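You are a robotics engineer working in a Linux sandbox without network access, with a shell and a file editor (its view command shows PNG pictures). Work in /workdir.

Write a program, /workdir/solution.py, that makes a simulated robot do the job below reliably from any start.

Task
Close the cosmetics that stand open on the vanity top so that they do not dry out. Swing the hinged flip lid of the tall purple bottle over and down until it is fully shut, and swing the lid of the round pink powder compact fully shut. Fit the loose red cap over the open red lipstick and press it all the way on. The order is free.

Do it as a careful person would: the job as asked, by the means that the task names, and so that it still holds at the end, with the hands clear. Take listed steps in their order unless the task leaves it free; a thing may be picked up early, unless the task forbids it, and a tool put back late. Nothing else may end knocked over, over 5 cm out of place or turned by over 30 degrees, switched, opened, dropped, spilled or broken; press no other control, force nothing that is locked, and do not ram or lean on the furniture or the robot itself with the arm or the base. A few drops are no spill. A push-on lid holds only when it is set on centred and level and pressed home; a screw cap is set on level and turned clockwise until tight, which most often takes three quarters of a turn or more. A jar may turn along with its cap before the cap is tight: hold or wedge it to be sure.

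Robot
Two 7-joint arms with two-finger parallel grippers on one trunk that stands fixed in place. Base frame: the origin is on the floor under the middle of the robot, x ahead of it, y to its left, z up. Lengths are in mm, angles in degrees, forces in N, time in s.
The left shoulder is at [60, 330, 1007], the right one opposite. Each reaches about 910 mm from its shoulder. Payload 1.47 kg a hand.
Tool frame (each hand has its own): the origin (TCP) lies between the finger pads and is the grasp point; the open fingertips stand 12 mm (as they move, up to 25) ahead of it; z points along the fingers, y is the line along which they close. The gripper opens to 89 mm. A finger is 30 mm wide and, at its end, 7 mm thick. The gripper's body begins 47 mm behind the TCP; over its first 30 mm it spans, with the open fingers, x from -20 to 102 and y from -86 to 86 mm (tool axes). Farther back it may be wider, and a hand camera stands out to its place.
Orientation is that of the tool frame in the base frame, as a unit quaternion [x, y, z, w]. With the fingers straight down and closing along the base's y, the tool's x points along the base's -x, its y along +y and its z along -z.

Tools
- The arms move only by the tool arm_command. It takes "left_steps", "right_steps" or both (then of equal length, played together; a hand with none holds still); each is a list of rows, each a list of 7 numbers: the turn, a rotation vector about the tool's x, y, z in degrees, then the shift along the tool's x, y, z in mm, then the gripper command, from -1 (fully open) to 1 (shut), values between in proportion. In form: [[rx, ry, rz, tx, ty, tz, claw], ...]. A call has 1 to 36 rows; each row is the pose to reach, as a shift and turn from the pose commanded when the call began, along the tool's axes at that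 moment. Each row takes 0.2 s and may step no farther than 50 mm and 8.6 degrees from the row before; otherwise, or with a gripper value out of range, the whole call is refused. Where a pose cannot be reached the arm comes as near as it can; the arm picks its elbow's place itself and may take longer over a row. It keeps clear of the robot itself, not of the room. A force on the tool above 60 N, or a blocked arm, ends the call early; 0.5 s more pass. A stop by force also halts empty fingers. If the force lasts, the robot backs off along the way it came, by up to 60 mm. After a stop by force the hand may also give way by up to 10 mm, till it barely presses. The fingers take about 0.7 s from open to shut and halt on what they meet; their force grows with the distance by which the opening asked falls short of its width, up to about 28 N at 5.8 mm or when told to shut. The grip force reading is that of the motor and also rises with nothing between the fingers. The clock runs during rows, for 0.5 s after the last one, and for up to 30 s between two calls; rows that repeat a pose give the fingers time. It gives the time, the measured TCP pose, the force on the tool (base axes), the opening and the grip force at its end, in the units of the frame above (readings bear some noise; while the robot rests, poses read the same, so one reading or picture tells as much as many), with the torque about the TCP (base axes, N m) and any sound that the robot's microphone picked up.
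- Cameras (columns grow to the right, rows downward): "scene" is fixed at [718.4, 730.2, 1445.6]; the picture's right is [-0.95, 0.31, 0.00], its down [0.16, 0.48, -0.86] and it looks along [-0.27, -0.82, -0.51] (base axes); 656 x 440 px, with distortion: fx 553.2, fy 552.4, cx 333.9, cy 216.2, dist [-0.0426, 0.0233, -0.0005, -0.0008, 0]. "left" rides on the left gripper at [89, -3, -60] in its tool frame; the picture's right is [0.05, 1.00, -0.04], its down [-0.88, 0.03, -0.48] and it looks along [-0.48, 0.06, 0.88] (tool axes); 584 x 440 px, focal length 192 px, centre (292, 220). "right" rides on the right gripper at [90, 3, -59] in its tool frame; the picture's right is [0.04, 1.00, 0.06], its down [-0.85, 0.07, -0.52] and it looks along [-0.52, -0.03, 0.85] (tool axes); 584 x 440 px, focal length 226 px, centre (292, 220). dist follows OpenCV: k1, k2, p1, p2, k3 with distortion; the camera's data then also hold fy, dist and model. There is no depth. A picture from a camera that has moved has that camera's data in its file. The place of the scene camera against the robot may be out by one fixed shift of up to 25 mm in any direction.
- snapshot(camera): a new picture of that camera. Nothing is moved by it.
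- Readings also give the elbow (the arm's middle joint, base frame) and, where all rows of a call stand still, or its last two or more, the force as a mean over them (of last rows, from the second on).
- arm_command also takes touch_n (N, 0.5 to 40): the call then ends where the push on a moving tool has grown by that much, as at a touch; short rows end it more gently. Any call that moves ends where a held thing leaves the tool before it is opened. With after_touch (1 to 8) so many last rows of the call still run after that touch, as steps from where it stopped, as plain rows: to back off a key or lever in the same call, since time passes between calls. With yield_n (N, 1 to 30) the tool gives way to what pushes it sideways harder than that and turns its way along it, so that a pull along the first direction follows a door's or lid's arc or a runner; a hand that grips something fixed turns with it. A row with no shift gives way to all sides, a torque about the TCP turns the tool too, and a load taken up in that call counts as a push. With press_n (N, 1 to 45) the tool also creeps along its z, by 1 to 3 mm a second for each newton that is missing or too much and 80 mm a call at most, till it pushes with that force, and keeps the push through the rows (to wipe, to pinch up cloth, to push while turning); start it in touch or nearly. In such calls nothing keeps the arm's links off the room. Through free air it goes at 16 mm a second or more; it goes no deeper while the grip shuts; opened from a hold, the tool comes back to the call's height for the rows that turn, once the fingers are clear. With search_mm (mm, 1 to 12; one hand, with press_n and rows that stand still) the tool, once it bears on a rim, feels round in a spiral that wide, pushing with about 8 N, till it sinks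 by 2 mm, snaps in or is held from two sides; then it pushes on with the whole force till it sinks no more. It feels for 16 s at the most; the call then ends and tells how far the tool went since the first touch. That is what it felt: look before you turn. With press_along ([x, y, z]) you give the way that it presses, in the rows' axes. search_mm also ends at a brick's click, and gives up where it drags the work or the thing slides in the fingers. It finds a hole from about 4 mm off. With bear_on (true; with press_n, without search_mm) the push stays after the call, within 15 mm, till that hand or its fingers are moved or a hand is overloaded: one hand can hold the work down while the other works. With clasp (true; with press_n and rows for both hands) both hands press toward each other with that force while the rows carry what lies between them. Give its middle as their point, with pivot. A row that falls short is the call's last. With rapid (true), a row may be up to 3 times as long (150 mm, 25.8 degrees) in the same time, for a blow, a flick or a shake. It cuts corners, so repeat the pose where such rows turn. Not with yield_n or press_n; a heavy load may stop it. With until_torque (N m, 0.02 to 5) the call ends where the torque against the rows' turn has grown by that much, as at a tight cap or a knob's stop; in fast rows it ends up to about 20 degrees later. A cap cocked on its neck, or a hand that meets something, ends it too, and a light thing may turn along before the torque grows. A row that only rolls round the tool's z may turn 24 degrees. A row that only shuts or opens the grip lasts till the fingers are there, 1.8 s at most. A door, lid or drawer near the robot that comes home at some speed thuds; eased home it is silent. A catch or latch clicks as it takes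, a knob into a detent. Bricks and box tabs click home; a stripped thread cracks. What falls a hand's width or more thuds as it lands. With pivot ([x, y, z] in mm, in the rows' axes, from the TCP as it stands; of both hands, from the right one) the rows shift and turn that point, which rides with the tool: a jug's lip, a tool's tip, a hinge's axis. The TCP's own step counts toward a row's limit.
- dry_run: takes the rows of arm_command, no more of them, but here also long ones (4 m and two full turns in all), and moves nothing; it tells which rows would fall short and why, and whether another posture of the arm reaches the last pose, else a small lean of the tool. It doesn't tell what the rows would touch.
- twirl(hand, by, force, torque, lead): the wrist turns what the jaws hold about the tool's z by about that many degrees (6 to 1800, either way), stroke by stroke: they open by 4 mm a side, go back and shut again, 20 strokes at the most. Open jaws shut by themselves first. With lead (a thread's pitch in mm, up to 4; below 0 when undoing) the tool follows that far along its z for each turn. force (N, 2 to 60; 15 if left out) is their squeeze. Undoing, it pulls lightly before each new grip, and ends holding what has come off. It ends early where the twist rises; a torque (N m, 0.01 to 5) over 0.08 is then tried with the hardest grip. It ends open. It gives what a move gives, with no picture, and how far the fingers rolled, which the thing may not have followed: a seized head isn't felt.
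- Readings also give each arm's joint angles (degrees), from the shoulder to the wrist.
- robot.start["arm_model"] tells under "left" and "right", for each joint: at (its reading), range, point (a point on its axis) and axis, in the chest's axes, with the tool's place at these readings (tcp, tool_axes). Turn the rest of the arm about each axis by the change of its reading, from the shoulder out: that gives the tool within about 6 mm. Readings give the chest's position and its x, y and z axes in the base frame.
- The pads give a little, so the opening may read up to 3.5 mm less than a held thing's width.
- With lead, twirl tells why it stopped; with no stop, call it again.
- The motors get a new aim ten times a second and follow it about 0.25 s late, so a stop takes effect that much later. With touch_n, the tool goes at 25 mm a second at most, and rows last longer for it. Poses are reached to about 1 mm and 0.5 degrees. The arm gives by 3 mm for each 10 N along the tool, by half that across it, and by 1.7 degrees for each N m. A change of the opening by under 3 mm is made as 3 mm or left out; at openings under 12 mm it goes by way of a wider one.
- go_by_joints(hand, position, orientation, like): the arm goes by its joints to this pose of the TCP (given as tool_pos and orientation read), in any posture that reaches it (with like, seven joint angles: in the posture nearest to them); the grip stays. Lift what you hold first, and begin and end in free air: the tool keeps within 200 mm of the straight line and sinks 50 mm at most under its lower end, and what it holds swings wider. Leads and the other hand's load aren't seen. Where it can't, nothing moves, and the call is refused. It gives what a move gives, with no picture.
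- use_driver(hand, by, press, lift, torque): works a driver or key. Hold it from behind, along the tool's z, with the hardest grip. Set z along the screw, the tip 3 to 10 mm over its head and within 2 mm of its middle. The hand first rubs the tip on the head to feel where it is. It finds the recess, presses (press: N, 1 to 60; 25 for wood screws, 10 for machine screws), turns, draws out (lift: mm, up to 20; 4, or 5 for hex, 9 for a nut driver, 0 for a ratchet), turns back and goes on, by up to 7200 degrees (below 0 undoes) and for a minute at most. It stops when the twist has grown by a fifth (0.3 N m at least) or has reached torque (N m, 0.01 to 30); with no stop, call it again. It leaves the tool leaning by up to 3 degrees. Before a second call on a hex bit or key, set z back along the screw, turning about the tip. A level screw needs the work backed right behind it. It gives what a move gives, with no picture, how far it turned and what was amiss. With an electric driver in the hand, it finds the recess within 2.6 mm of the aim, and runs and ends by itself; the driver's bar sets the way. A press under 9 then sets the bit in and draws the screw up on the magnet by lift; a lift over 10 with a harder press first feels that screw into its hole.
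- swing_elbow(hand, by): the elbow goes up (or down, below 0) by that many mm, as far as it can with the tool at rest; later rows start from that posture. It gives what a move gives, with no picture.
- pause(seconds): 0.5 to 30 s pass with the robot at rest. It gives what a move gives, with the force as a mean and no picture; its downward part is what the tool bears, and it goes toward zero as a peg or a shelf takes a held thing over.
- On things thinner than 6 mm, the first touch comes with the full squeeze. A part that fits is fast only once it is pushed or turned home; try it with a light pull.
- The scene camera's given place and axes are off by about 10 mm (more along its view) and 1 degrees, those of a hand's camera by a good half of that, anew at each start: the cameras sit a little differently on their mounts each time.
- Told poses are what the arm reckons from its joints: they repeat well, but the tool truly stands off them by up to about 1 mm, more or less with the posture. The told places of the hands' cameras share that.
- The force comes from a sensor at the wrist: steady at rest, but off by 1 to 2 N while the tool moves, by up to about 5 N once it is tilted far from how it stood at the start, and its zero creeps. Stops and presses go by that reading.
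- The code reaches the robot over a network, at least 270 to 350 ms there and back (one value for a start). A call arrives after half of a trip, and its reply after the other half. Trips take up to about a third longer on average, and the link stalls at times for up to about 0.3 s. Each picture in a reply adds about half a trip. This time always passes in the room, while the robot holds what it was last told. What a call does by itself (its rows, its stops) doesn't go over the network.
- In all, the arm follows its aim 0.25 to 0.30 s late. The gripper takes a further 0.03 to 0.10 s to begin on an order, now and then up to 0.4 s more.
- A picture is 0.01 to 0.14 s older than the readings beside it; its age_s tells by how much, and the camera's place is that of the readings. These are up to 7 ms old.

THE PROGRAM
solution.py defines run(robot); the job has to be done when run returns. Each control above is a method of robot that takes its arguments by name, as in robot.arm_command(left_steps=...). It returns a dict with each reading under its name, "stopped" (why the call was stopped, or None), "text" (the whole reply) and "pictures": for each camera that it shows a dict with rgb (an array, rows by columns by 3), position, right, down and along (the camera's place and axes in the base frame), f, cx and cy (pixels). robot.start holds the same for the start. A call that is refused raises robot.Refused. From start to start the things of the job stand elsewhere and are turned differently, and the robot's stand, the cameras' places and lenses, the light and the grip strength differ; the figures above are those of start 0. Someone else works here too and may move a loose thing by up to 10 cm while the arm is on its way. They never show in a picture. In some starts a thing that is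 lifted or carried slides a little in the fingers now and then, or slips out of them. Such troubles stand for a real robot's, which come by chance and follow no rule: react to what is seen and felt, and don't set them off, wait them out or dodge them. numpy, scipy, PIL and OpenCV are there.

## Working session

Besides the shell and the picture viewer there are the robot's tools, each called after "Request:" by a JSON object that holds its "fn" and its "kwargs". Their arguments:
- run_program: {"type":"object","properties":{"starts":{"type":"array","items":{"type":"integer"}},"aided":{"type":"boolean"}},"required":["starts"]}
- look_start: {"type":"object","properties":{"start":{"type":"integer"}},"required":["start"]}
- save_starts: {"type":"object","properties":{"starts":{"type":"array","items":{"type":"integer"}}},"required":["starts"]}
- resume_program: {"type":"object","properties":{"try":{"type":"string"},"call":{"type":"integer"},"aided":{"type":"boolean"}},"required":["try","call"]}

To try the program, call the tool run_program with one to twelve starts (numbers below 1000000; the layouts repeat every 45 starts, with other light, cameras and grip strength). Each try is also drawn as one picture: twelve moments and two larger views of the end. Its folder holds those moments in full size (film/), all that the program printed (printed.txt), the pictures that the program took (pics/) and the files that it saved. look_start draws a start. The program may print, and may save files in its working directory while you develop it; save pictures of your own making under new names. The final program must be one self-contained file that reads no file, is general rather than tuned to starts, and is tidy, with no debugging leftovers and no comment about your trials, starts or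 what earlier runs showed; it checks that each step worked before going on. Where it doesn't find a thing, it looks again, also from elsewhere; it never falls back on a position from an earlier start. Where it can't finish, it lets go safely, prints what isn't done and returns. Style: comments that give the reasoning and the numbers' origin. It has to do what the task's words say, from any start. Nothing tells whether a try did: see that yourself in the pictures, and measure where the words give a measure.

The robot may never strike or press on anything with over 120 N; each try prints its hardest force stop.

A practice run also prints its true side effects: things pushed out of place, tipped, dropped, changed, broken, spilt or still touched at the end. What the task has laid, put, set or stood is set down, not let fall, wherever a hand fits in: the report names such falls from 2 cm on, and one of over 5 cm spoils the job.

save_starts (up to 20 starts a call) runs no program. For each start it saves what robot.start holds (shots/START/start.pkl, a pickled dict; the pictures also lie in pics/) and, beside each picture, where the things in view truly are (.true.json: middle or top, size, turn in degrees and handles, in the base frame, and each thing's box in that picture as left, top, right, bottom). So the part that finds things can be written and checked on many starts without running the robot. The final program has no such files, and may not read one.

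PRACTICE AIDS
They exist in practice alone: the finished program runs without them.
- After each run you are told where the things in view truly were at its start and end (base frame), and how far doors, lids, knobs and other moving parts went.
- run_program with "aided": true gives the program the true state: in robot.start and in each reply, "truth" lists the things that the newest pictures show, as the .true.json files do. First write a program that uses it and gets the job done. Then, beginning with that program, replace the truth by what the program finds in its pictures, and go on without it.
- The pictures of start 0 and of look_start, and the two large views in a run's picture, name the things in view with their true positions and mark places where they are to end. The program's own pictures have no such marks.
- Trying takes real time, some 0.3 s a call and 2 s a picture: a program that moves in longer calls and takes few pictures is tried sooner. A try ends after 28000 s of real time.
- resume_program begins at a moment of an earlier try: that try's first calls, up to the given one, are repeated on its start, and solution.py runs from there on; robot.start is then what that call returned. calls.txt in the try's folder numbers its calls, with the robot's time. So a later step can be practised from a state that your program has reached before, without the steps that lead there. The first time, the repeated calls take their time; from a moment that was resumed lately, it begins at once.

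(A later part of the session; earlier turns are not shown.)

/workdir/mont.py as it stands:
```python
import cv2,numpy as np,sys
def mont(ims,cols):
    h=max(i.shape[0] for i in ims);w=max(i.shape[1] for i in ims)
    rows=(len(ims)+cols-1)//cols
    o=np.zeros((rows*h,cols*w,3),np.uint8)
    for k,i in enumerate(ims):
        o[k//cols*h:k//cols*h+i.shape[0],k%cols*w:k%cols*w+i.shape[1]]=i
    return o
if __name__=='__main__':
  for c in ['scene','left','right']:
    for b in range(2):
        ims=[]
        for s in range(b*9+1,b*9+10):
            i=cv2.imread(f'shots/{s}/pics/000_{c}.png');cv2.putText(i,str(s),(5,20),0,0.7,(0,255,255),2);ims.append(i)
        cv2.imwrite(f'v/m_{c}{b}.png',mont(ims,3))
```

View /workdir/v/m_scene0.png

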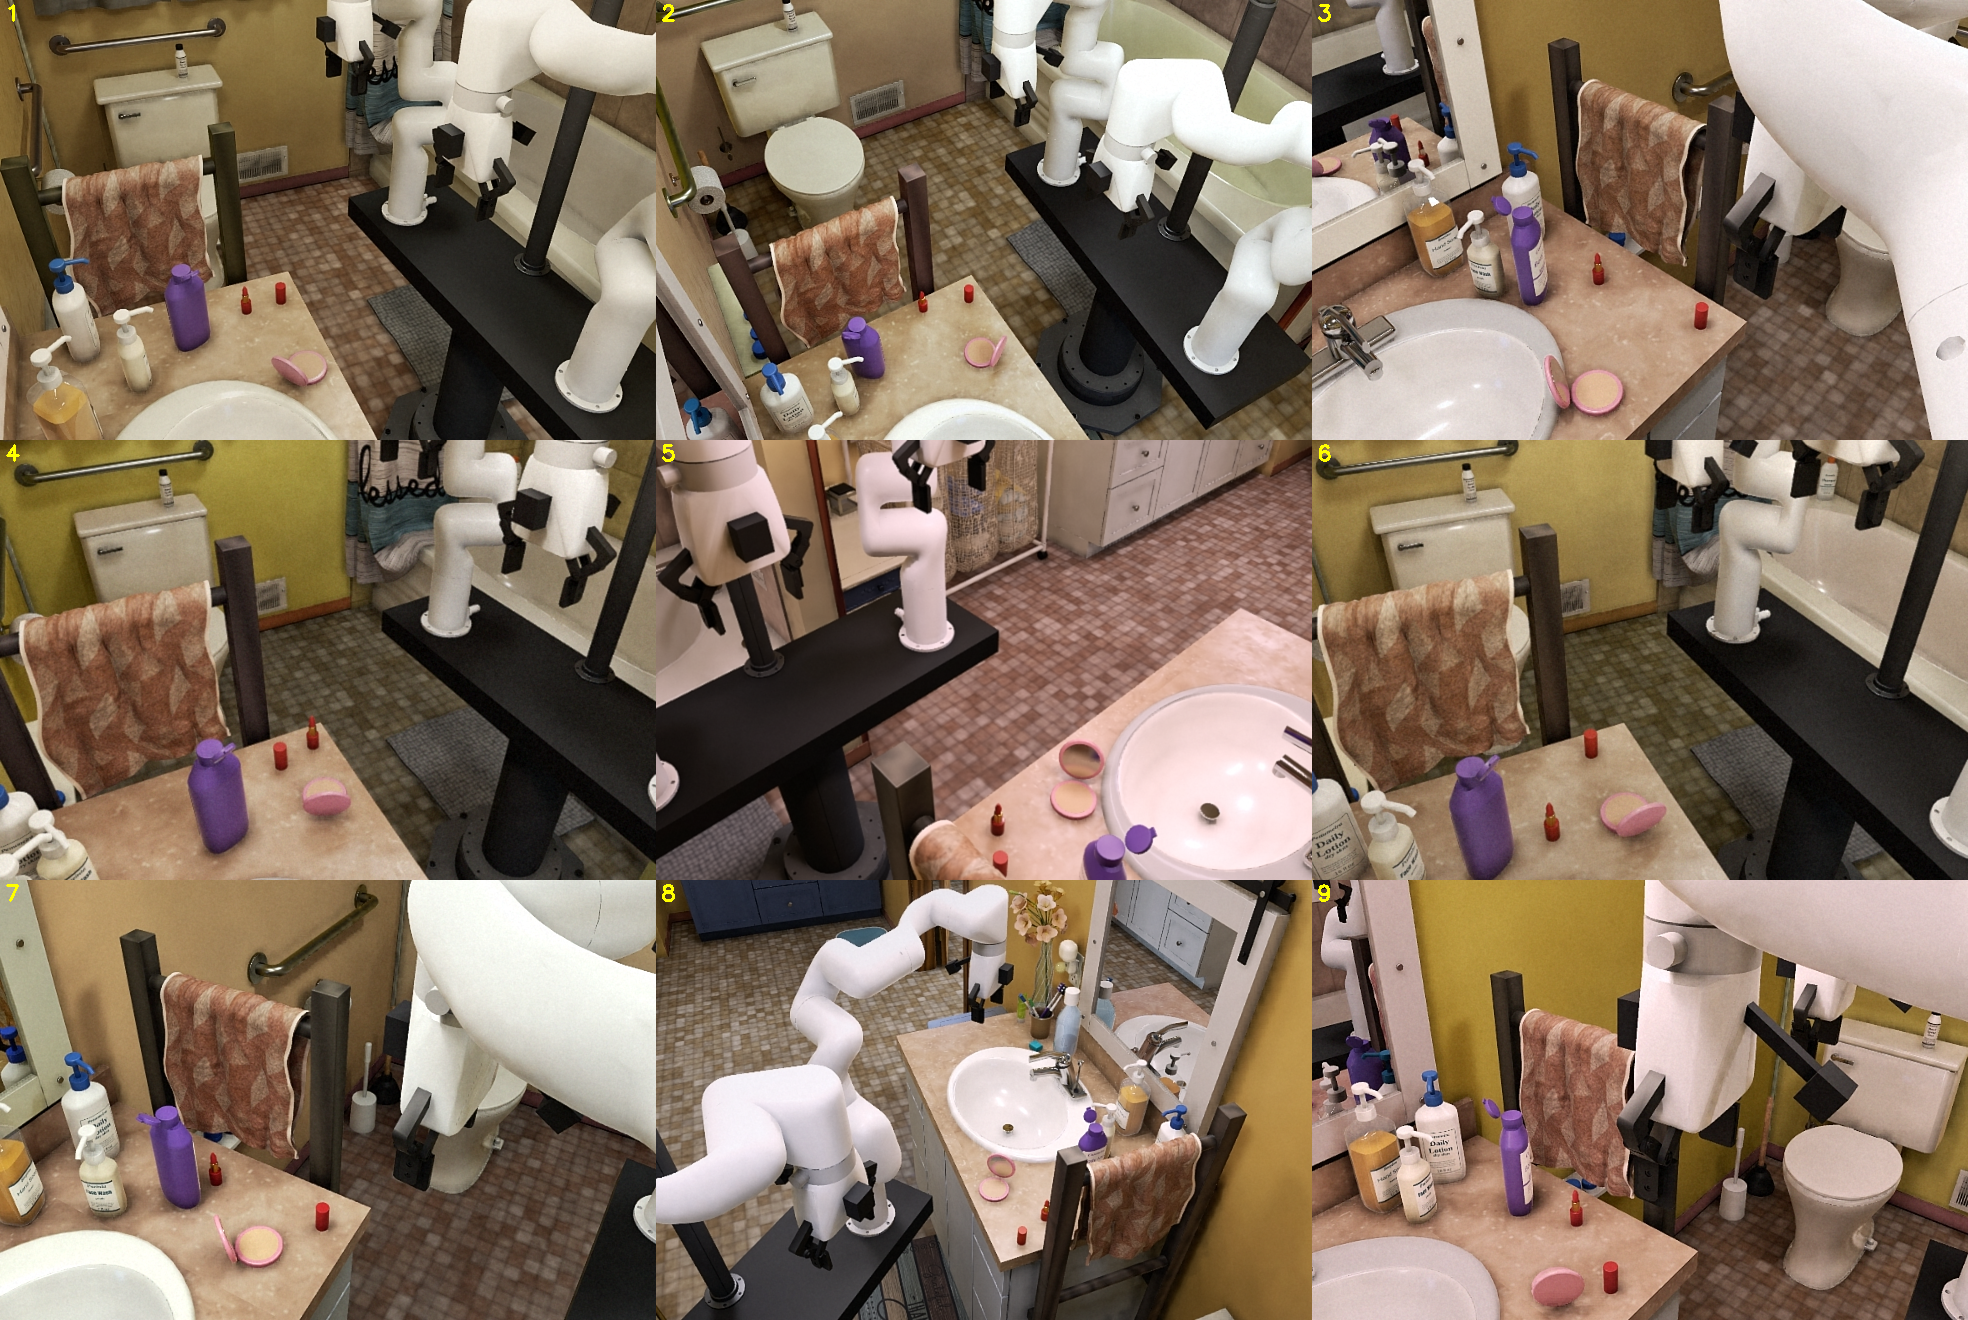

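View /workdir/v/m_left0.png

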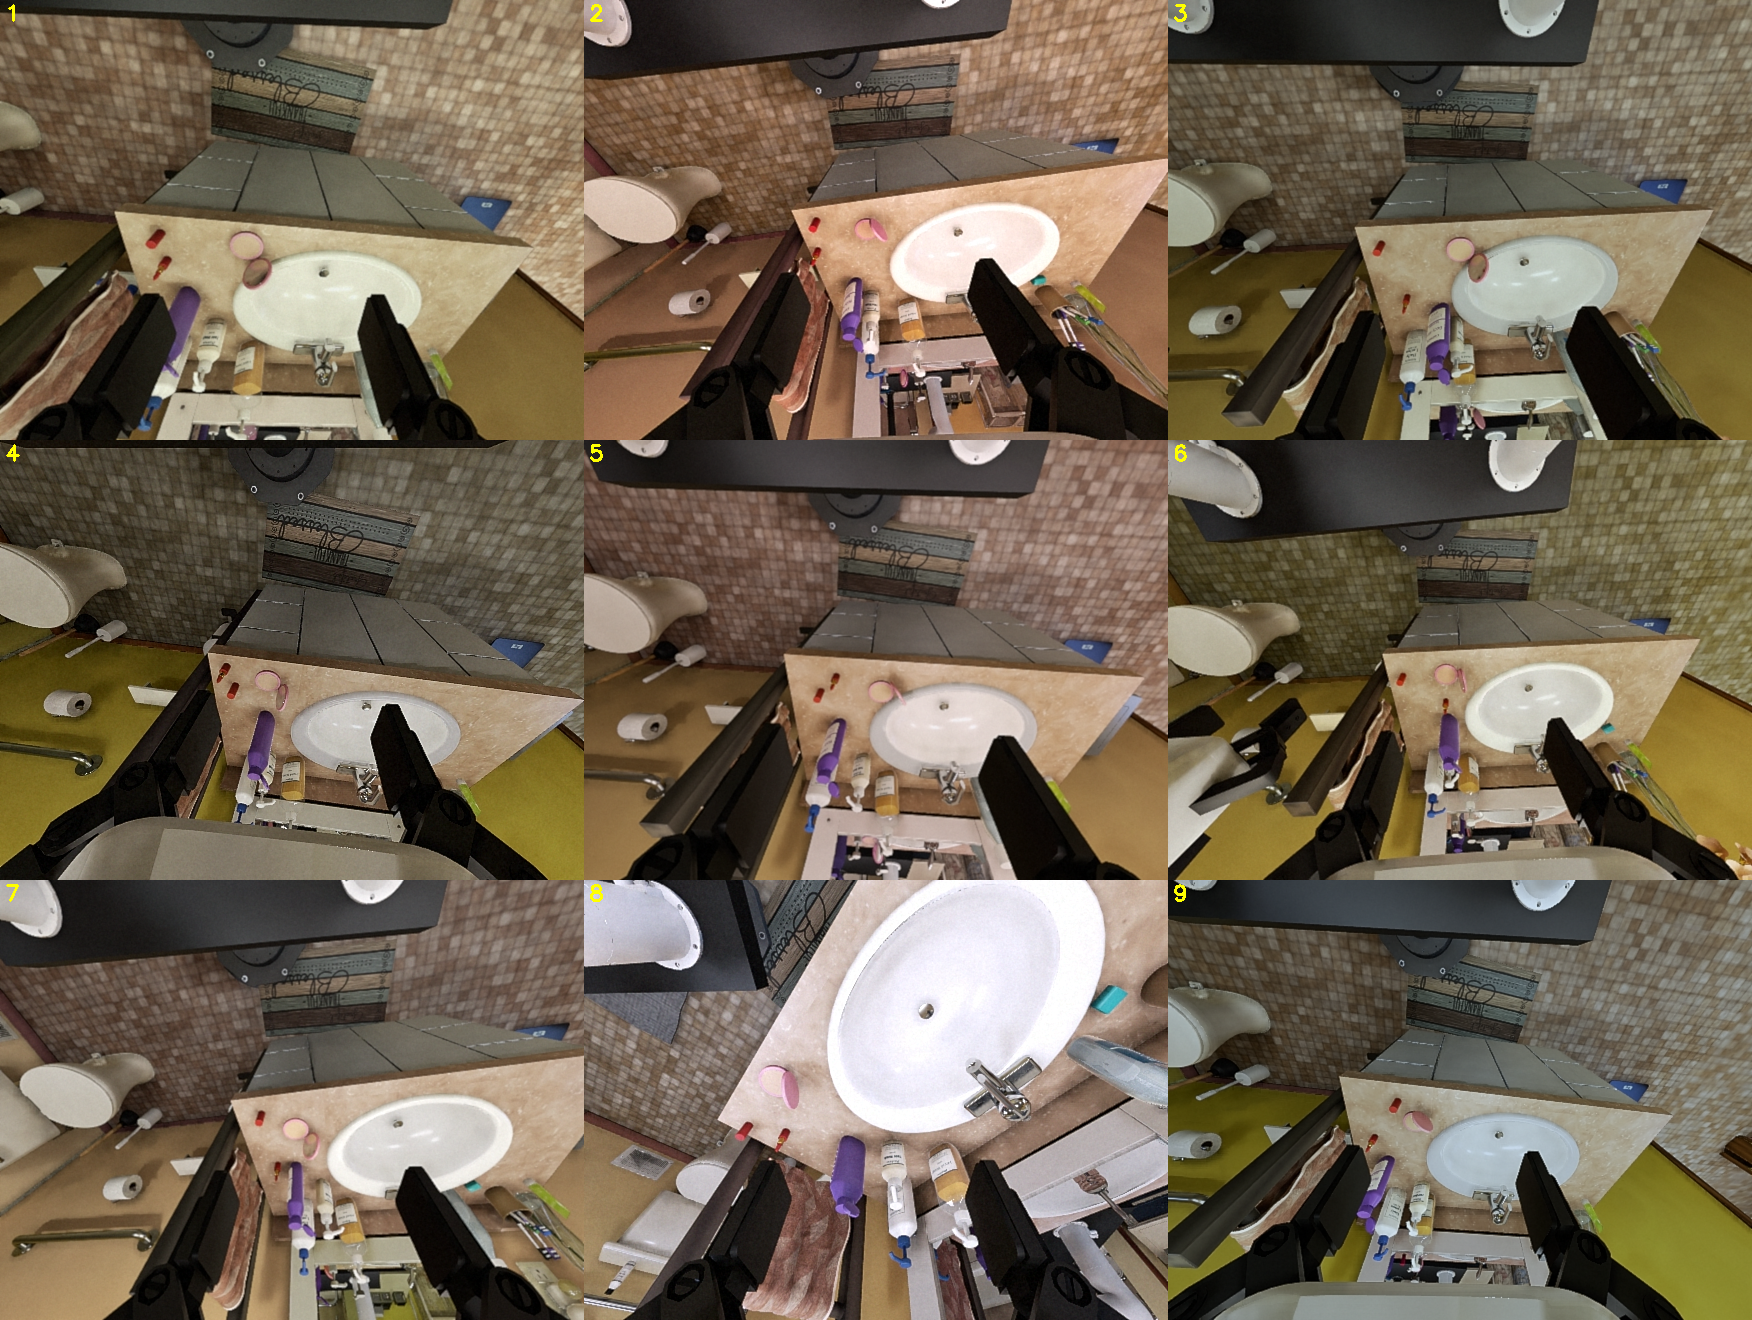

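Request:
{"fn": "save_starts", "kwargs": {"starts": [20,21,22,23,24,25,26,27,28,29,30,31]}}

```text
shots/20: start.pkl, pics/000_scene.true.json, pics/000_right.true.json, pics/000_left.true.json
shots/21: start.pkl, pics/000_scene.true.json, pics/000_right.true.json, pics/000_left.true.json
shots/22: start.pkl, pics/000_scene.true.json, pics/000_right.true.json, pics/000_left.true.json
shots/23: start.pkl, pics/000_scene.true.json, pics/000_right.true.json, pics/000_left.true.json
shots/24: start.pkl, pics/000_scene.true.json, pics/000_right.true.json, pics/000_left.true.json
shots/25: start.pkl, pics/000_scene.true.json, pics/000_right.true.json, pics/000_left.true.json
shots/26: start.pkl, pics/000_scene.true.json, pics/000_right.true.json, pics/000_left.true.json
shots/27: start.pkl, pics/000_scene.true.json, pics/000_right.true.json, pics/000_left.true.json
shots/28: start.pkl, pics/000_scene.true.json, pics/000_right.true.json, pics/000_left.true.json
shots/29: start.pkl, pics/000_scene.true.json, pics/000_right.true.json, pics/000_left.true.json
shots/30: start.pkl, pics/000_scene.true.json, pics/000_right.true.json, pics/000_left.true.json
shots/31: start.pkl, pics/000_scene.true.json, pics/000_right.true.json, pics/000_left.true.json
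```

```bash
cd /workdir; cat > summ.py <<'E'
import json,pickle,sys,glob,numpy as np
def truth(s):
    T={}
    for c in ['scene','left','right']:
        for t in json.load(open(f'shots/{s}/pics/000_{c}.true.json'))['things']:
            T[t['name']]=t
    return T
if __name__=='__main__':
  for s in sorted(int(x.split('/')[1]) for x in glob.glob('shots/*')):
    if s<int(sys.argv[1]): continue
    T=truth(s)
    st=pickle.load(open(f'shots/{s}/start.pkl','rb'))
    o=f"{s} L{[round(v) for v in st['left_tool_pos']]} R{[round(v) for v in st['right_tool_pos']]} "
    for n,a in [('body mist flip lid','B'),('compact lid','C')]:
        if n in T: t=T[n];o+=f"{a}{[round(v) for v in t['pivot']]} h{np.degrees(np.arctan2(-t['axis'][0],t['axis'][1])):.0f} o{t['now']:.0f} "
    for n,a in [('lipstick','S'),('lipstick cap','K')]:
        if n in T: t=T[n];o+=f"{a}{[round(v) for v in t['centre']]} t{t['tilt']} "
    print(o)
E
python3 summ.py 0
cat > z.py <<'E'
import cv2,json
from mont import mont
ims=[]
for n,R in [('body mist flip lid',40),('lipstick',25),('compact lid',45)]:
  for s in [4,6,7,9,5,14]:
    im=cv2.imread(f'shots/{s}/pics/000_scene.png');im=cv2.copyMakeBorder(im,50,50,50,50,0)
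    for t in json.load(open(f'shots/{s}/pics/000_scene.true.json'))['things']:
        if t['name']==n and 'box' in t:
            b=t['box'];x=(b[0]+b[2])//2+50;y=(b[1]+b[3])//2+50
            ims.append(cv2.resize(im[y-R:y+R,x-R:x+R],(300,300),interpolation=cv2.INTER_CUBIC))
cv2.imwrite('v/z.png',mont(ims,6))
E
python3 z.py
```

```text
0 L[297, 255, 1206] R[320, -16, 1250] B[744, 197, 997] h138 o138 C[547, 227, 829] h81 o100 S[678, 158, 852] t0 
1 L[345, 186, 1189] R[354, -168, 1240] B[729, -30, 1008] h106 o139 C[602, 128, 841] h29 o104 S[614, -76, 863] t0 K[541, -72, 852] t0 
2 L[347, 183, 1210] R[372, -122, 1230] B[795, 83, 1006] h53 o130 C[542, 167, 838] h125 o92 S[625, -17, 861] t0 K[522, 5, 850] t0 
3 L[343, 189, 1246] R[385, -71, 1216] B[840, 139, 988] h41 o130 C[614, 225, 822] h57 o108 S[769, 30, 843] t0 K[574, -18, 832] t0 
4 L[363, 145, 1173] R[367, -137, 1245] B[777, 63, 1006] h108 o125 C[643, 88, 838] h65 o103 S[591, -49, 861] t0 
5 L[354, 169, 1243] R[368, -135, 1212] B[776, 52, 999] h55 o138 C[607, 200, 832] h121 o107 S[583, 46, 854] t0 
6 L[351, 173, 1270] R[386, -65, 1180] B[747, 121, 1004] h124 o119 C[566, 151, 837] h89 o104 S[670, 102, 859] t0 K[559, -18, 848] t0 
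7 L[340, 194, 1190] R[314, -64, 1236] B[757, 172, 995] h88 o140 C[610, 194, 828] h56 o102 S[733, 98, 850] t0 K[536, 74, 839] t0 
8 L[187, 710, 1186] R[320, 8, 1232] B[496, 650, 1000] h143 o119 C[322, 531, 833] h95 o94 S[468, 478, 855] t0 
9 L[349, 177, 1204] R[358, -160, 1180] B[790, -33, 1000] h41 o122 C[576, 92, 832] h137 o96 S[669, -62, 855] t0 K[537, 24, 844] t0 
10 L[331, 209, 1232] R[366, -139, 1185] B[833, 70, 990] h46 o140 C[608, 198, 823] h56 o100 S[591, -66, 845] t0 K[567, -12, 834] t0 
11 L[301, 251, 1268] R[389, -34, 1202] B[664, 205, 993] h148 o142 C[551, 283, 825] h64 o107 S[548, 13, 848] t0 K[534, 135, 837] t0 
12 L[327, 458, 1172] R[319, 27, 1229] B[484, 517, 1001] h133 o125 C[349, 478, 833] h-176 o92 S[538, 390, 856] t0 K[430, 357, 845] t0 
13 L[291, 135, 1276] R[304, -101, 1253] B[814, 38, 1005] h46 o135 C[641, 176, 840] h51 o93 S[709, 52, 860] t0 
14 L[333, 206, 1196] R[316, -56, 1253] B[751, 74, 990] h63 o130 C[636, 175, 823] h89 o109 S[625, 55, 845] t0 
15 L[333, 207, 1246] R[385, -72, 1208] B[742, 69, 1006] h54 o125 C[620, 132, 839] h66 o108 S[659, 156, 861] t0 K[529, 64, 850] t0 
16 L[341, 191, 1233] R[314, -61, 1247] B[693, 101, 996] h106 o122 C[479, 205, 829] h144 o106 S[582, 50, 851] t0 
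17 L[352, 171, 1225] R[370, -130, 1194] B[773, 2, 993] h80 o130 C[573, 148, 826] h109 o110 S[587, -82, 848] t0 K[566, -36, 837] t0 
18 L[363, 146, 1219] R[359, -156, 1241] B[753, 8, 991] h116 o140 C[574, 134, 823] h129 o97 S[724, -101, 846] t0 
19 L[332, 207, 1187] R[375, -113, 1174] B[775, 56, 995] h117 o140 C[601, 216, 827] h138 o100 S[677, 70, 850] t0 K[619, -2, 839] t0 
20 L[318, 228, 1233] R[381, -93, 1174] B[825, 164, 1007] h150 o130 C[547, 246, 840] h119 o93 S[599, 4, 862] t0 K[584, 113, 851] t0 
21 L[321, 224, 1248] R[378, -103, 1228] B[681, 104, 1000] h96 o130 C[558, 181, 832] h67 o103 S[554, 43, 855] t0 K[505, 87, 844] t0 
22 L[332, 207, 1234] R[319, -30, 1179] B[768, 119, 994] h152 o136 C[554, 250, 826] h137 o108 S[672, 181, 849] t0 K[574, 111, 838] t0 
23 L[355, 165, 1250] R[380, -96, 1183] B[711, 58, 1002] h144 o121 C[616, 132, 835] h69 o108 S[690, 112, 857] t0 K[571, -32, 846] t0 
24 L[352, 172, 1253] R[377, -107, 1192] B[737, 57, 999] h112 o126 C[528, 194, 832] h131 o102 S[562, -32, 854] t0 K[581, 13, 843] t0 
25 L[318, 228, 1205] R[385, -71, 1204] B[781, 114, 1002] h91 o124 C[595, 214, 834] h128 o104 S[698, 189, 857] t0 K[606, 61, 846] t0 
26 L[357, 163, 1183] R[334, -204, 1172] B[770, 7, 1004] h104 o130 C[661, 37, 836] h35 o105 S[740, -169, 859] t0 K[582, -56, 848] t0 
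27 L[366, 140, 1248] R[357, -160, 1208] B[792, 8, 1000] h47 o139 C[595, 131, 833] h108 o93 S[600, -23, 855] t0 K[554, 10, 844] t0 
28 L[368, 132, 1249] R[347, -181, 1176] B[697, -55, 1005] h142 o142 C[571, 67, 838] h113 o108 S[689, 60, 860] t0 K[554, -52, 849] t0 
29 L[338, 197, 1276] R[378, -103, 1228] B[729, 85, 1003] h124 o124 C[614, 188, 835] h116 o100 S[619, -66, 858] t0 
30 L[343, 188, 1252] R[311, -77, 1272] B[725, 95, 1001] h137 o130 C[544, 148, 834] h126 o108 S[531, -26, 856] t0 
31 L[337, 201, 1159] R[363, -147, 1173] B[744, 61, 990] h135 o136 C[636, 162, 822] h128 o107 S[614, -30, 845] t0 K[596, 31, 834] t0 
```

View /workdir/v/z.png

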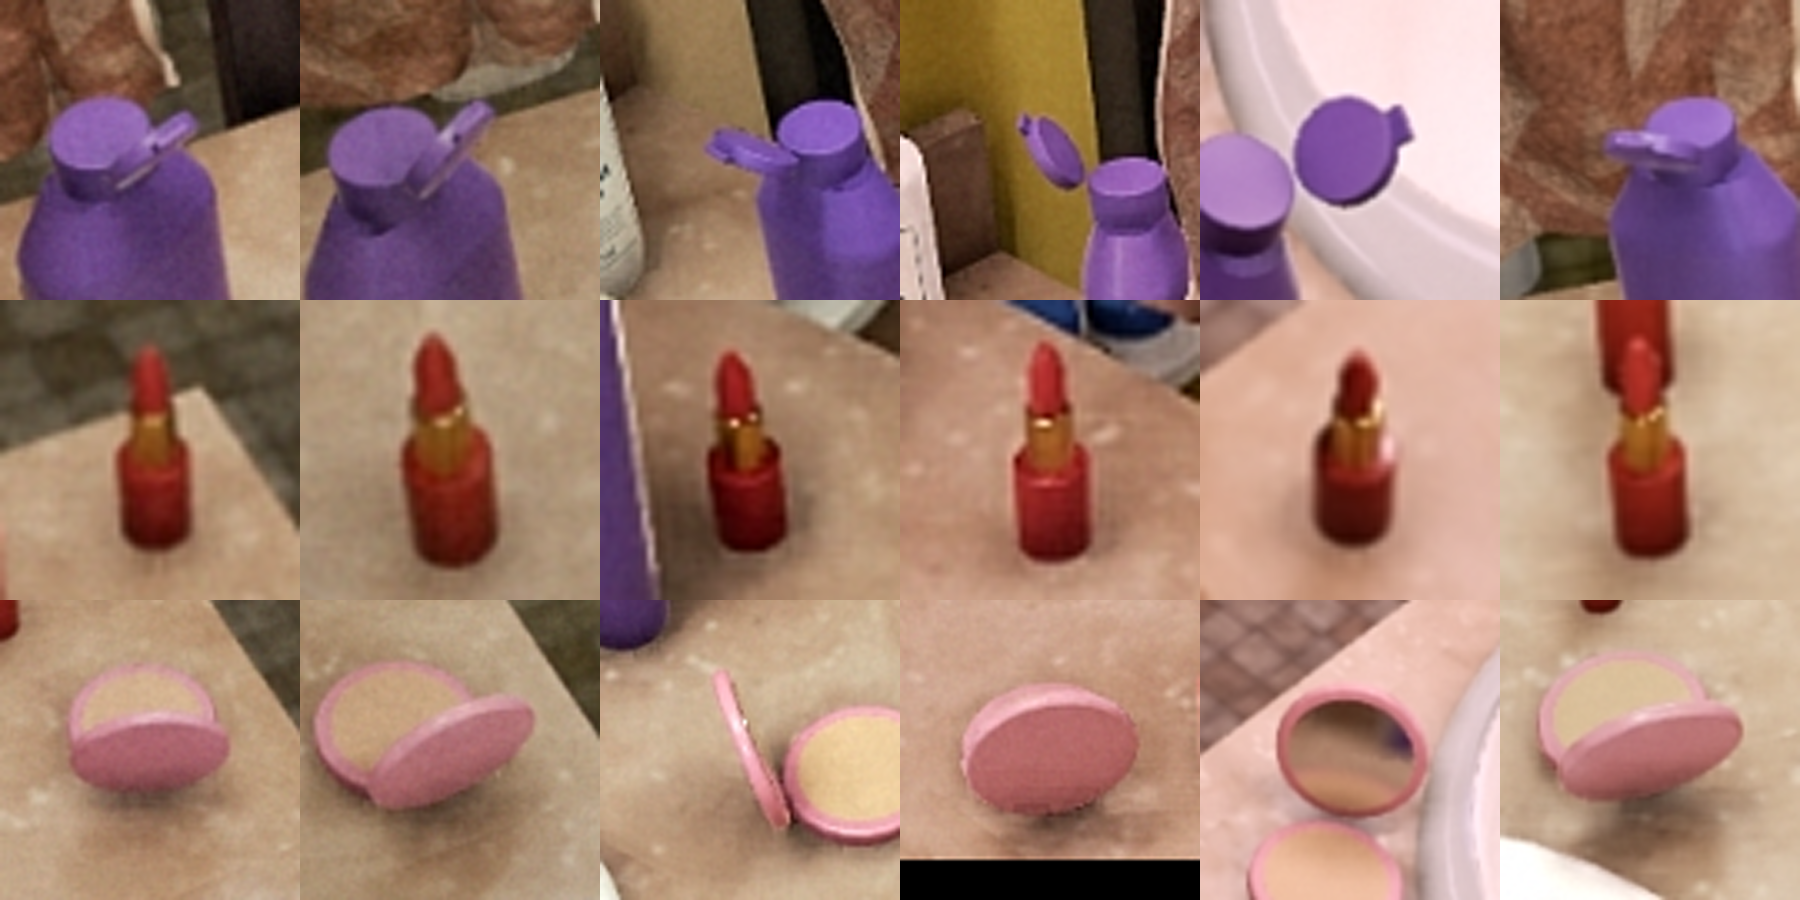

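```bash
cd /workdir; mkdir -p dev; pip list 2>/dev/null | head -40; cat > dev/base.py <<'E'
import time, pickle
import numpy as np, cv2
from scipy.spatial.transform import Rotation as Rot
UP=np.array([0,0,1.])
def unit(v):
    v=np.asarray(v,float); return v/np.linalg.norm(v)
def heading(deg):
    a=np.radians(deg); return np.array([np.cos(a),np.sin(a),0.])
def turn(axis,deg):
    return Rot.from_rotvec(unit(axis)*np.radians(deg)).as_matrix()
def tool_axes(az,tilt,roll=0.):
    h=heading(az);t=np.radians(tilt)
    z=h*np.sin(t)-UP*np.cos(t); x=h*np.cos(t)+UP*np.sin(t)
    return np.column_stack([x,np.cross(z,x),z])@turn(UP,roll)
class Arm:
    def __init__(s,robot,side='left'):
        s.robot=robot;s.side=side;s.grip=-1.;s.log=[]
        s.take(robot.start);s.cp,s.cR=s.p.copy(),s.R.copy()
    def take(s,r):
        s.last=r;s.p=np.array(r[s.side+'_tool_pos'],float);s.R=Rot.from_quat(r[s.side+'_orientation']).as_matrix()
        s.q=np.array(r[s.side+'_joint angles']);s.F=np.array(r[s.side+'_wrist_force']);s.w=r[s.side+'_gripper_width']
        return r
    def rows(s,poses,step,ang,grip):
        out=[];p0,R0=s.cp,s.cR
        for p,R in poses:
            rv=Rot.from_matrix(R0.T@R).as_rotvec()
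            n=max(1,int(np.ceil(max(np.linalg.norm(p-p0)/step,np.degrees(np.linalg.norm(rv))/ang))))
            for k in range(1,n+1): out.append((p0+(p-p0)*k/n,R0@Rot.from_rotvec(rv*k/n).as_matrix()))
            p0,R0=p,R
        return out
    def move(s,poses,step=35,ang=7.5,grip=None,**kw):
        if grip is not None: s.grip=grip
        P=s.rows([(np.asarray(p,float),R) for p,R in poses],step,ang,grip)
        for i in range(0,len(P),36):
            c=P[i:i+36]
            rows=[[*map(float,np.degrees(Rot.from_matrix(s.cR.T@R).as_rotvec())),*map(float,s.cR.T@(p-s.cp)),float(s.grip)] for p,R in c]
            r=s.take(s.robot.arm_command(**{s.side+'_steps':rows},**kw))
            s.cp,s.cR=c[-1]
            e=s.p-s.cp;ea=np.degrees(Rot.from_matrix(s.cR.T@s.R).magnitude())
            print(f'  mv t={r["t"]} p={s.p} err={e.round(1)} {ea:.2f} F={s.F} w={s.w} q={s.q.round()} stop={r["stopped"]}', [l for l in r['text'].split('\n') if not l.startswith(('left_','right_','t:','chest','truth'))])
            if r['stopped'] or np.linalg.norm(e)>4 or 'press_n' in kw:
                s.cp,s.cR=s.p.copy(),s.R.copy()
                if r['stopped']: break
        return r
    def joints(s,p,R,like=None):
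        kw={} if like is None else {'like':list(map(float,like))}
        r=s.take(s.robot.go_by_joints(hand=s.side,position=list(map(float,p)),orientation=list(map(float,Rot.from_matrix(R).as_quat())),**kw))
        s.cp,s.cR=np.array(p,float),R
        print('  gj',r['t'],s.p,s.p-s.cp,s.q,r['stopped'])
        return r
    def snap(s,cam=None,tag=''):
        r=s.robot.snapshot(camera=cam or s.side)
        s.log.append(dict(tag=tag,cam=cam or s.side,pic=r['pictures'][cam or s.side],p=s.p.copy(),R=s.R.copy(),w=s.w,truth=r.get('truth'),text=r['text']))
        return r
E
cat > dev/e1.py <<'E'
def run(robot):
    a=Arm(robot)
    print(robot.start.get('truth'))
    T={t['name']:t for t in robot.start['truth']}
    r=a.move([(a.p+[40,0,30],a.R)])
    print(r.keys(), r['pictures'].keys() if 'pictures' in r else None); print(r['text'])
    a.move([([420,230,1200],tool_axes(-15,0,100))])
    a.move([([480,200,1150],tool_axes(-15,25,0))])
    r=a.snap();print(r.keys());print(r['text'])
    a.snap('scene');a.snap('right')
    S=np.array(T['lipstick']['centre']);K=np.array(T['lipstick cap']['centre']);C=np.array(T['compact lid']['pivot']);B=np.array(T['body mist flip lid']['pivot'])
    a.move([([600,120,1100],tool_axes(-20,35,0))]);a.snap()
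    a.move([(B+[-20,0,70],tool_axes(-20,45,0))]);a.snap()
    a.move([(B+[-70,20,30],tool_axes(-20,70,0))]);a.snap()
    a.move([(S+[-20,0,170],tool_axes(-20,45,0))]);a.snap()
    a.move([(S+[-50,10,80],tool_axes(-20,60,0))]);a.snap();a.snap('scene');a.snap('right')
    a.move([(C+[-20,-20,130],tool_axes(-20,35,0))]);a.snap()
    a.move([(K+[-30,20,110],tool_axes(-35,45,0))]);a.snap()
    a.move([(K+[-30,20,30],tool_axes(-35,45,0))]);a.snap()
    a.move([(K+[-30,20,120],tool_axes(-35,45,0))],grip=1);a.snap();a.snap('right');a.snap('scene')
    r=robot.dry_run(left_steps=[[0,0,0,300,0,300,1]]);print(r)
    pickle.dump(a.log,open('log.pkl','wb'))
E
cat dev/base.py dev/e1.py > solution.py
```

```text
(no output)
```

Request:
{"fn": "run_program", "kwargs": {"starts": [6], "aided": true}}

```text
start 6: the program ran to its end; ended at 33 s after 29 calls; force stops 0; side effects: none; picture: runs/003_start6/film.png
truly, at the start (base frame, mm): body mist flip lid middle [740.0, 131.0, 1018.0], turned to 119.0 degrees (shut 0.0, open 150.0); compact lid middle [566.0, 164.0, 871.0], turned to 103.7 degrees (shut 0.0, open 120.0); lipstick middle [670.0, 102.0, 859.0], turned 120.0 degrees; lipstick cap middle [559.0, -18.0, 848.0], turned 151.0 degrees; powder compact middle [565.0, 115.0, 831.0], turned -1.0 degrees; hand towel middle [763.0, -116.0, 969.0], its own corners [[880.0, -96.0, 813.0], [633.0, -103.0, 837.0], [656.0, -134.0, 816.0], [899.0, -130.0, 849.0]], 11% lying open
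truly, at the end (base frame, mm): body mist flip lid middle [740.0, 131.0, 1018.0], turned to 119.0 degrees (shut 0.0, open 150.0); compact lid middle [566.0, 164.0, 871.0], turned to 103.7 degrees (shut 0.0, open 120.0); lipstick middle [670.0, 102.0, 859.0], turned 120.0 degrees; lipstick cap middle [559.0, -18.0, 848.0], turned 151.0 degrees; powder compact middle [565.0, 115.0, 831.0], turned -1.0 degrees; body mist bottle middle [756.0, 108.0, 915.0], turned 34.0 degrees; hand towel middle [763.0, -116.0, 969.0], its own corners [[880.0, -96.0, 813.0], [633.0, -103.0, 837.0], [656.0, -134.0, 816.0], [899.0, -130.0, 849.0]], 11% lying open; far vanity top drawer middle [705.0, 49.0, 695.0], slid to 0.0 (shut 0.0, open 379.0); face wash pump middle [857.0, 103.0, 985.0], slid to -0.0 (shut 0.0, open 14.0); face wash pump bottle middle [864.0, 98.0, 890.0], turned -130.0 degrees; daily lotion pump middle [933.0, 43.0, 1029.0], slid to -0.0 (shut 0.0, open 14.0); daily lotion pump bottle middle [935.0, 36.0, 912.0], turned -164.0 degrees
truly, parts that move: body mist flip lid turns from 0 (shut) to 150 (open) degrees: 119 at the start, 119 to 119 on the way, 119 at the end; compact lid turns from 0 (shut) to 120 (open) degrees: 103.7 at the start, 103.7 to 103.7 on the way, 103.7 at the end; face wash pump slides from 0 (shut) to 14 (open) mm: -0 at the start, -0 to -0 on the way, -0 at the end; daily lotion pump slides from 0 (shut) to 14 (open) mm: -0 at the start, -0 to -0 on the way, -0 at the end; hand soap pump slides from 0 (shut) to 14 (open) mm: -0 at the start, -0 to -0 on the way, -0 at the end; far vanity top drawer slides from 0 (shut) to 379 (open) mm: 0 at the start, 0 to 0 on the way, 0 at the end; sink faucet lever turns from 0 (shut) to 30 (open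) degrees: -0 at the start, -0 to -0 on the way, -0 at the end; sink drain rod slides from 0 (shut) to 16 (open) mm: -0 at the start, -0 to -0 on the way, -0 at the end
uld fall short: row 1 (row 1: the arm is stretched; short by 126.0 mm and 0.0 degrees; no clear posture reaches the last pose from here)', 'left hand would fall short': 'row 1 (row 1: the arm is stretched; short by 126.0 mm and 0.0 degrees; no clear posture reaches the last pose from here)', 'truth': [{'name': 'body mist flip lid', 'centre': [740.0, 131.0, 1018.0], 'handles': [[735.0, 139.0, 1033.0]], 'moves': 'turns', 'axis': [-0.83, -0.56, 0.0], 'pivot': [747.0, 121.0, 1004.0], 'now': 119.0, 'shut_open': [0.0, 150.0]}, {'name': 'compact lid', 'centre': [566.0, 164.0, 871.0], 'handles': [[566.0, 171.0, 905.0]], 'moves': 'turns', 'axis': [-1.0, 0.02, 0.0], 'pivot': [566.0, 151.0, 837.0], 'now': 103.7, 'shut_open': [0.0, 120.0]}, {'name': 'lipstick', 'centre': [670.0, 102.0, 859.0], 'size': [21.0, 21.0, 66.0], 'yaw': 120.0, 'tilt': 0, 'foot_top_z': [826.0, 892.0]}, {'name': 'lipstick cap', 'centre': [559.0, -18.0, 848.0], 'size': [21.0, 20.0, 44.0], 'yaw': 151.0, 'tilt': 0, 'foot_top_z': [826.0, 870.0]}, {'name': 'powder compact', 'centre': [565.0, 115.0, 831.0], 'size': [72.0, 72.0, 10.0], 'yaw': -1.0, 'tilt': 0, 'foot_top_z': [826.0, 836.0]}, {'name': 'body mist bottle', 'centre': [756.0, 108.0, 915.0], 'size': [72.0, 45.0, 178.0], 'yaw': 34.0, 'tilt': 0, 'foot_top_z': [826.0, 1004.0]}, {'name': 'hand towel', 'centre': [763.0, -116.0, 969.0], 'corners': [[624.0, -129.0, 1098.0], [893.0, -142.0, 969.0], [903.0, -103.0, 936.0], [635.0, -91.0, 1091.0]], 'top_z': 1116.0, 'own_corners': [[880.0, -96.0, 813.0], [633.0, -103.0, 837.0], [656.0, -134.0, 816.0], [899.0, -130.0, 849.0]], 'lies_open': 0.11}, {'name':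 'far vanity top drawer', 'centre': [705.0, 49.0, 695.0], 'handles': [[510.0, 57.0, 781.0]], 'moves': 'slides', 'axis': [-1.0, 0.04, 0.0], 'now': 0.0, 'shut_open': [0.0, 379.0]}, {'name': 'face wash pump', 'centre': [857.0, 103.0, 985.0], 'handles': [[864.0, 98.0, 994.0]], 'moves': 'slides', 'axis': [0.0, 0.0, -1.0], 'now': -0.0, 'shut_open': [0.0, 14.0]}, {'name': 'face wash pump bottle', 'centre': [864.0, 98.0, 890.0], 'size': [56.0, 42.0, 128.0], 'yaw': -130.0, 'tilt': 0, 'foot_top_z': [826.0, 954.0]}, {'name': 'daily lotion pump', 'centre': [933.0, 43.0, 1029.0], 'handles': [[935.0, 36.0, 1038.0]], 'moves': 'slides', 'axis': [0.0, 0.0, -1.0], 'now': -0.0, 'shut_open': [0.0, 14.0]}, {'name': 'daily lotion pump bottle', 'centre': [935.0, 36.0, 912.0], 'size': [72.0, 54.0, 172.0], 'yaw': -164.0, 'tilt': 0, 'foot_top_z': [826.0, 998.0]}], 'pictures': {}}
```

```bash
cd /workdir; ls runs/003_start6 runs/003_start6/*/; cut -c1-330 runs/003_start6/printed.txt; head -5 runs/003_start6/calls.txt | cut -c1-200
cat > showlog.py <<'E'
import pickle,cv2,sys
from mont import mont
L=pickle.load(open(sys.argv[1]+'/log.pkl','rb'))
idx=[int(x) for x in sys.argv[3:]] or range(len(L))
ims=[]
for k in idx:
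    i=L[k]['pic']['rgb'][...,::-1].copy();cv2.putText(i,f"{k} {L[k]['tag']}",(5,20),0,0.7,(0,255,255),2);ims.append(i)
cv2.imwrite('v/log.png',mont(ims,int(sys.argv[2])))
E
python3 showlog.py runs/003_start6 3 0 3 4 5 6 7 8 9 10 11 12 13
```

```text
runs/003_start6:
calls.txt
film
film.png
log.pkl
pics
printed.txt
solution.py

runs/003_start6/film/:
00_0s.png
01_7s.png
02_8s.png
03_8s.png
04_13s.png
05_20s.png
06_21s.png
07_27s.png
08_32s.png
09_32s.png
10_33s.png
11_33s.png

runs/003_start6/pics/:
000_left.json
000_left.png
000_right.json
000_right.png
000_scene.json
000_scene.png
005_left.json
005_left.png
006_scene.json
006_scene.png
007_right.json
007_right.png
009_left.json
009_left.png
011_left.json
011_left.png
014_left.json
014_left.png
016_left.json
016_left.png
019_left.json
019_left.png
020_scene.json
020_scene.png
021_right.json
021_right.png
023_left.json
023_left.png
026_left.json
026_left.png
028_left.json
028_left.png
030_left.json
030_left.png
032_right.json
032_right.png
033_scene.json
033_scene.png
[{'name': 'body mist flip lid', 'centre': [740.0, 131.0, 1018.0], 'handles': [[735.0, 139.0, 1033.0]], 'moves': 'turns', 'axis': [-0.83, -0.56, 0.0], 'pivot': [747.0, 121.0, 1004.0], 'now': 119.0, 'shut_open': [0.0, 150.0]}, {'name': 'compact lid', 'centre': [566.0, 164.0, 871.0], 'handles': [[566.0, 171.0, 905.0]], 'moves': 'tu
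  mv t=1.1 p=[ 391.3  173.1 1300.4] err=[ 0.2 -0.1  0.1] 0.00 F=[ 0.1 -0.2  0.2] w=88.7 q=[  52.   -3.  -25.   61.   -1.  122. -154.] stop=None ["left joints allow a turn about the tool's z of: [20.0, -330.0]"]
dict_keys(['stopped', 'text', 't', 'left_tool_pos', 'left_orientation', 'left_wrist_force', 'left_torque', 'left_gripper_width', 'left_grip_force', 'left_joint angles', 'left_elbow', 'right_tool_pos', 'right_orientation', 'right_wrist_force', 'right_torque', 'right_gripper_width', 'right_grip_force', 'right_joint angles', 'right
t: 1.1
left_tool_pos: [391.3, 173.1, 1300.4]
left_orientation: [0.0, 1.0, 0.0, 0.0]
left_wrist_force: [0.1, -0.2, 0.2]
left_torque: [0.01, 0.0, 0.0]
left_gripper_width: 88.7
left_grip_force: 0.0
left_joint angles: [51.9, -2.9, -24.7, 61.1, -1.4, 121.5, -153.5]
left_elbow: [97.0, 317.9, 1302.1]
right_tool_pos: [386.2, -64.6, 1180.0]
right_orientation: [0.0, 1.0, 0.0, 0.0]
right_wrist_force: [0.1, 0.0, 0.0]
right_torque: [-0.01, 0.01, 0.01]
right_gripper_width: 88.7
right_grip_force: 0.1
right_joint angles: [35.8, -7.2, 3.0, 89.5, 0.4, 97.7, -141.2]
right_elbow: [71.0, -319.1, 1304.0]
left joints allow a turn about the tool's z of: [20.0, -330.0]
chest position: [0.1, -0.1, 1007.1]
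chest axes: [[1.0, 0.0, 0.0], [0.0, 1.0, 0.0], [0.0, 0.0, 1.0]]
  mv t=3.8 p=[ 420.2  230.2 1199.4] err=[ 0.2  0.2 -0.6] 0.26 F=[ 0.1 -0.3  0.1] w=88.7 q=[ 42. -16. -21.  93.  -6. 102. -94.] stop=None ["left joints allow a turn about the tool's z of: [140.0, -280.0]"]
  mv t=7.5 p=[ 479.8  200.2 1150.4] err=[-0.2  0.2  0.4] 0.12 F=[ 0.4 -0.4  0.1] w=88.7 q=[ 24. -26.  -4. 121.  -4.  60.   5.] stop=None ["left joints allow a turn about the tool's z of: [220.0, -220.0]"]
dict_keys(['stopped', 'text', 'taken', 'truth', 'pictures'])
taken
  mv t=10.7 p=[ 600.5  119.  1100.2] err=[ 0.5 -1.   0.2] 0.37 F=[ 0.2 -0.2  0.2] w=88.7 q=[ 25.  -5.  -4. 114.  -2.  35.   3.] stop=None ["left joints allow a turn about the tool's z of: [180.0, -170.0]"]
  mv t=13.1 p=[ 727.5  121.1 1073.9] err=[ 0.5  0.1 -0.1] 0.21 F=[ 0.2 -0.6 -0.1] w=88.7 q=[ 20.  16.  -3. 100.   8.  19.  -9.] stop=None ["left joints allow a turn about the tool's z of: [210.0, -210.0]"]
  mv t=15.2 p=[ 676.7  140.9 1034. ] err=[-0.3 -0.1  0. ] 0.15 F=[ 0.4 -0.5 -0.1] w=88.7 q=[-26.  20.  50. 129.  12. -34. -24.] stop=None ["left joints allow a turn about the tool's z of: [320.0, -330.0]"]
  mv t=17.7 p=[ 650.2  101.6 1030.2] err=[ 0.2 -0.4  1.2] 0.08 F=[ 0.6 -0.7  0.2] w=88.7 q=[ 59.   8. -37. 120.  14.   9.  -9.] stop=None ["left joints allow a turn about the tool's z of: [180.0, -220.0]"]
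  mv t=19.9 p=[619.8 112.5 939.5] err=[-0.2  0.5  0.5] 0.28 F=[ 0.3 -0.2 -0.4] w=88.7 q=[ -2.  18.  29. 138.  17. -36. -19.] stop=None ["left joints allow a turn about the tool's z of: [310.0, -310.0]"]
  mv t=24.1 p=[546.  130.8 967. ] err=[ 0.  -0.2  0. ] 0.15 F=[ 0.3 -0.5 -0.4] w=88.7 q=[ 73. -10. -53. 138. -30.  14.  25.] stop=None ["left joints allow a turn about the tool's z of: [230.0, -160.0]"]
  mv t=26.7 p=[529.7   2.3 958.5] err=[0.7 0.3 0.5] 0.14 F=[ 0.5 -0.3 -0.4] w=88.7 q=[ 62.   4. -21. 135.  38.  -5. -32.] stop=None ["left joints allow a turn about the tool's z of: [240.0, -240.0]"]
  mv t=29.0 p=[528.8   1.6 878.4] err=[-0.2 -0.4  0.4] 0.19 F=[0.2 0.  0. ] w=88.7 q=[ -3.  24.  51. 133.  54. -26. -57.] stop=None ["left joints allow a turn about the tool's z of: [300.0, -300.0]"]
  mv t=31.5 p=[529.9   2.4 967.7] err=[ 0.9  0.4 -0.3] 0.14 F=[ 0.2 -0.2  0.1] w=0.0 q=[ 76.   3. -37. 136.  26.  -4. -22.] stop=None ["left joints allow a turn about the tool's z of: [180.0, -240.0]"]
{'stopped': None, 'text': 'left hand would fall short: row 1 (row 1: the arm is stretched; short by 126.0 mm and 0.0 degrees; no clear posture reaches the last pose from here)', 'left hand would fall short': 'row 1 (row 1: the arm is stretched; short by 126.0 mm and 0.0 degrees; no clear posture reaches the last pose from here)'
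1 1.1 s arm_command
2 3.8 s arm_command
3 7.5 s arm_command
4 7.8 s snapshot
5 8.2 s snapshot
```

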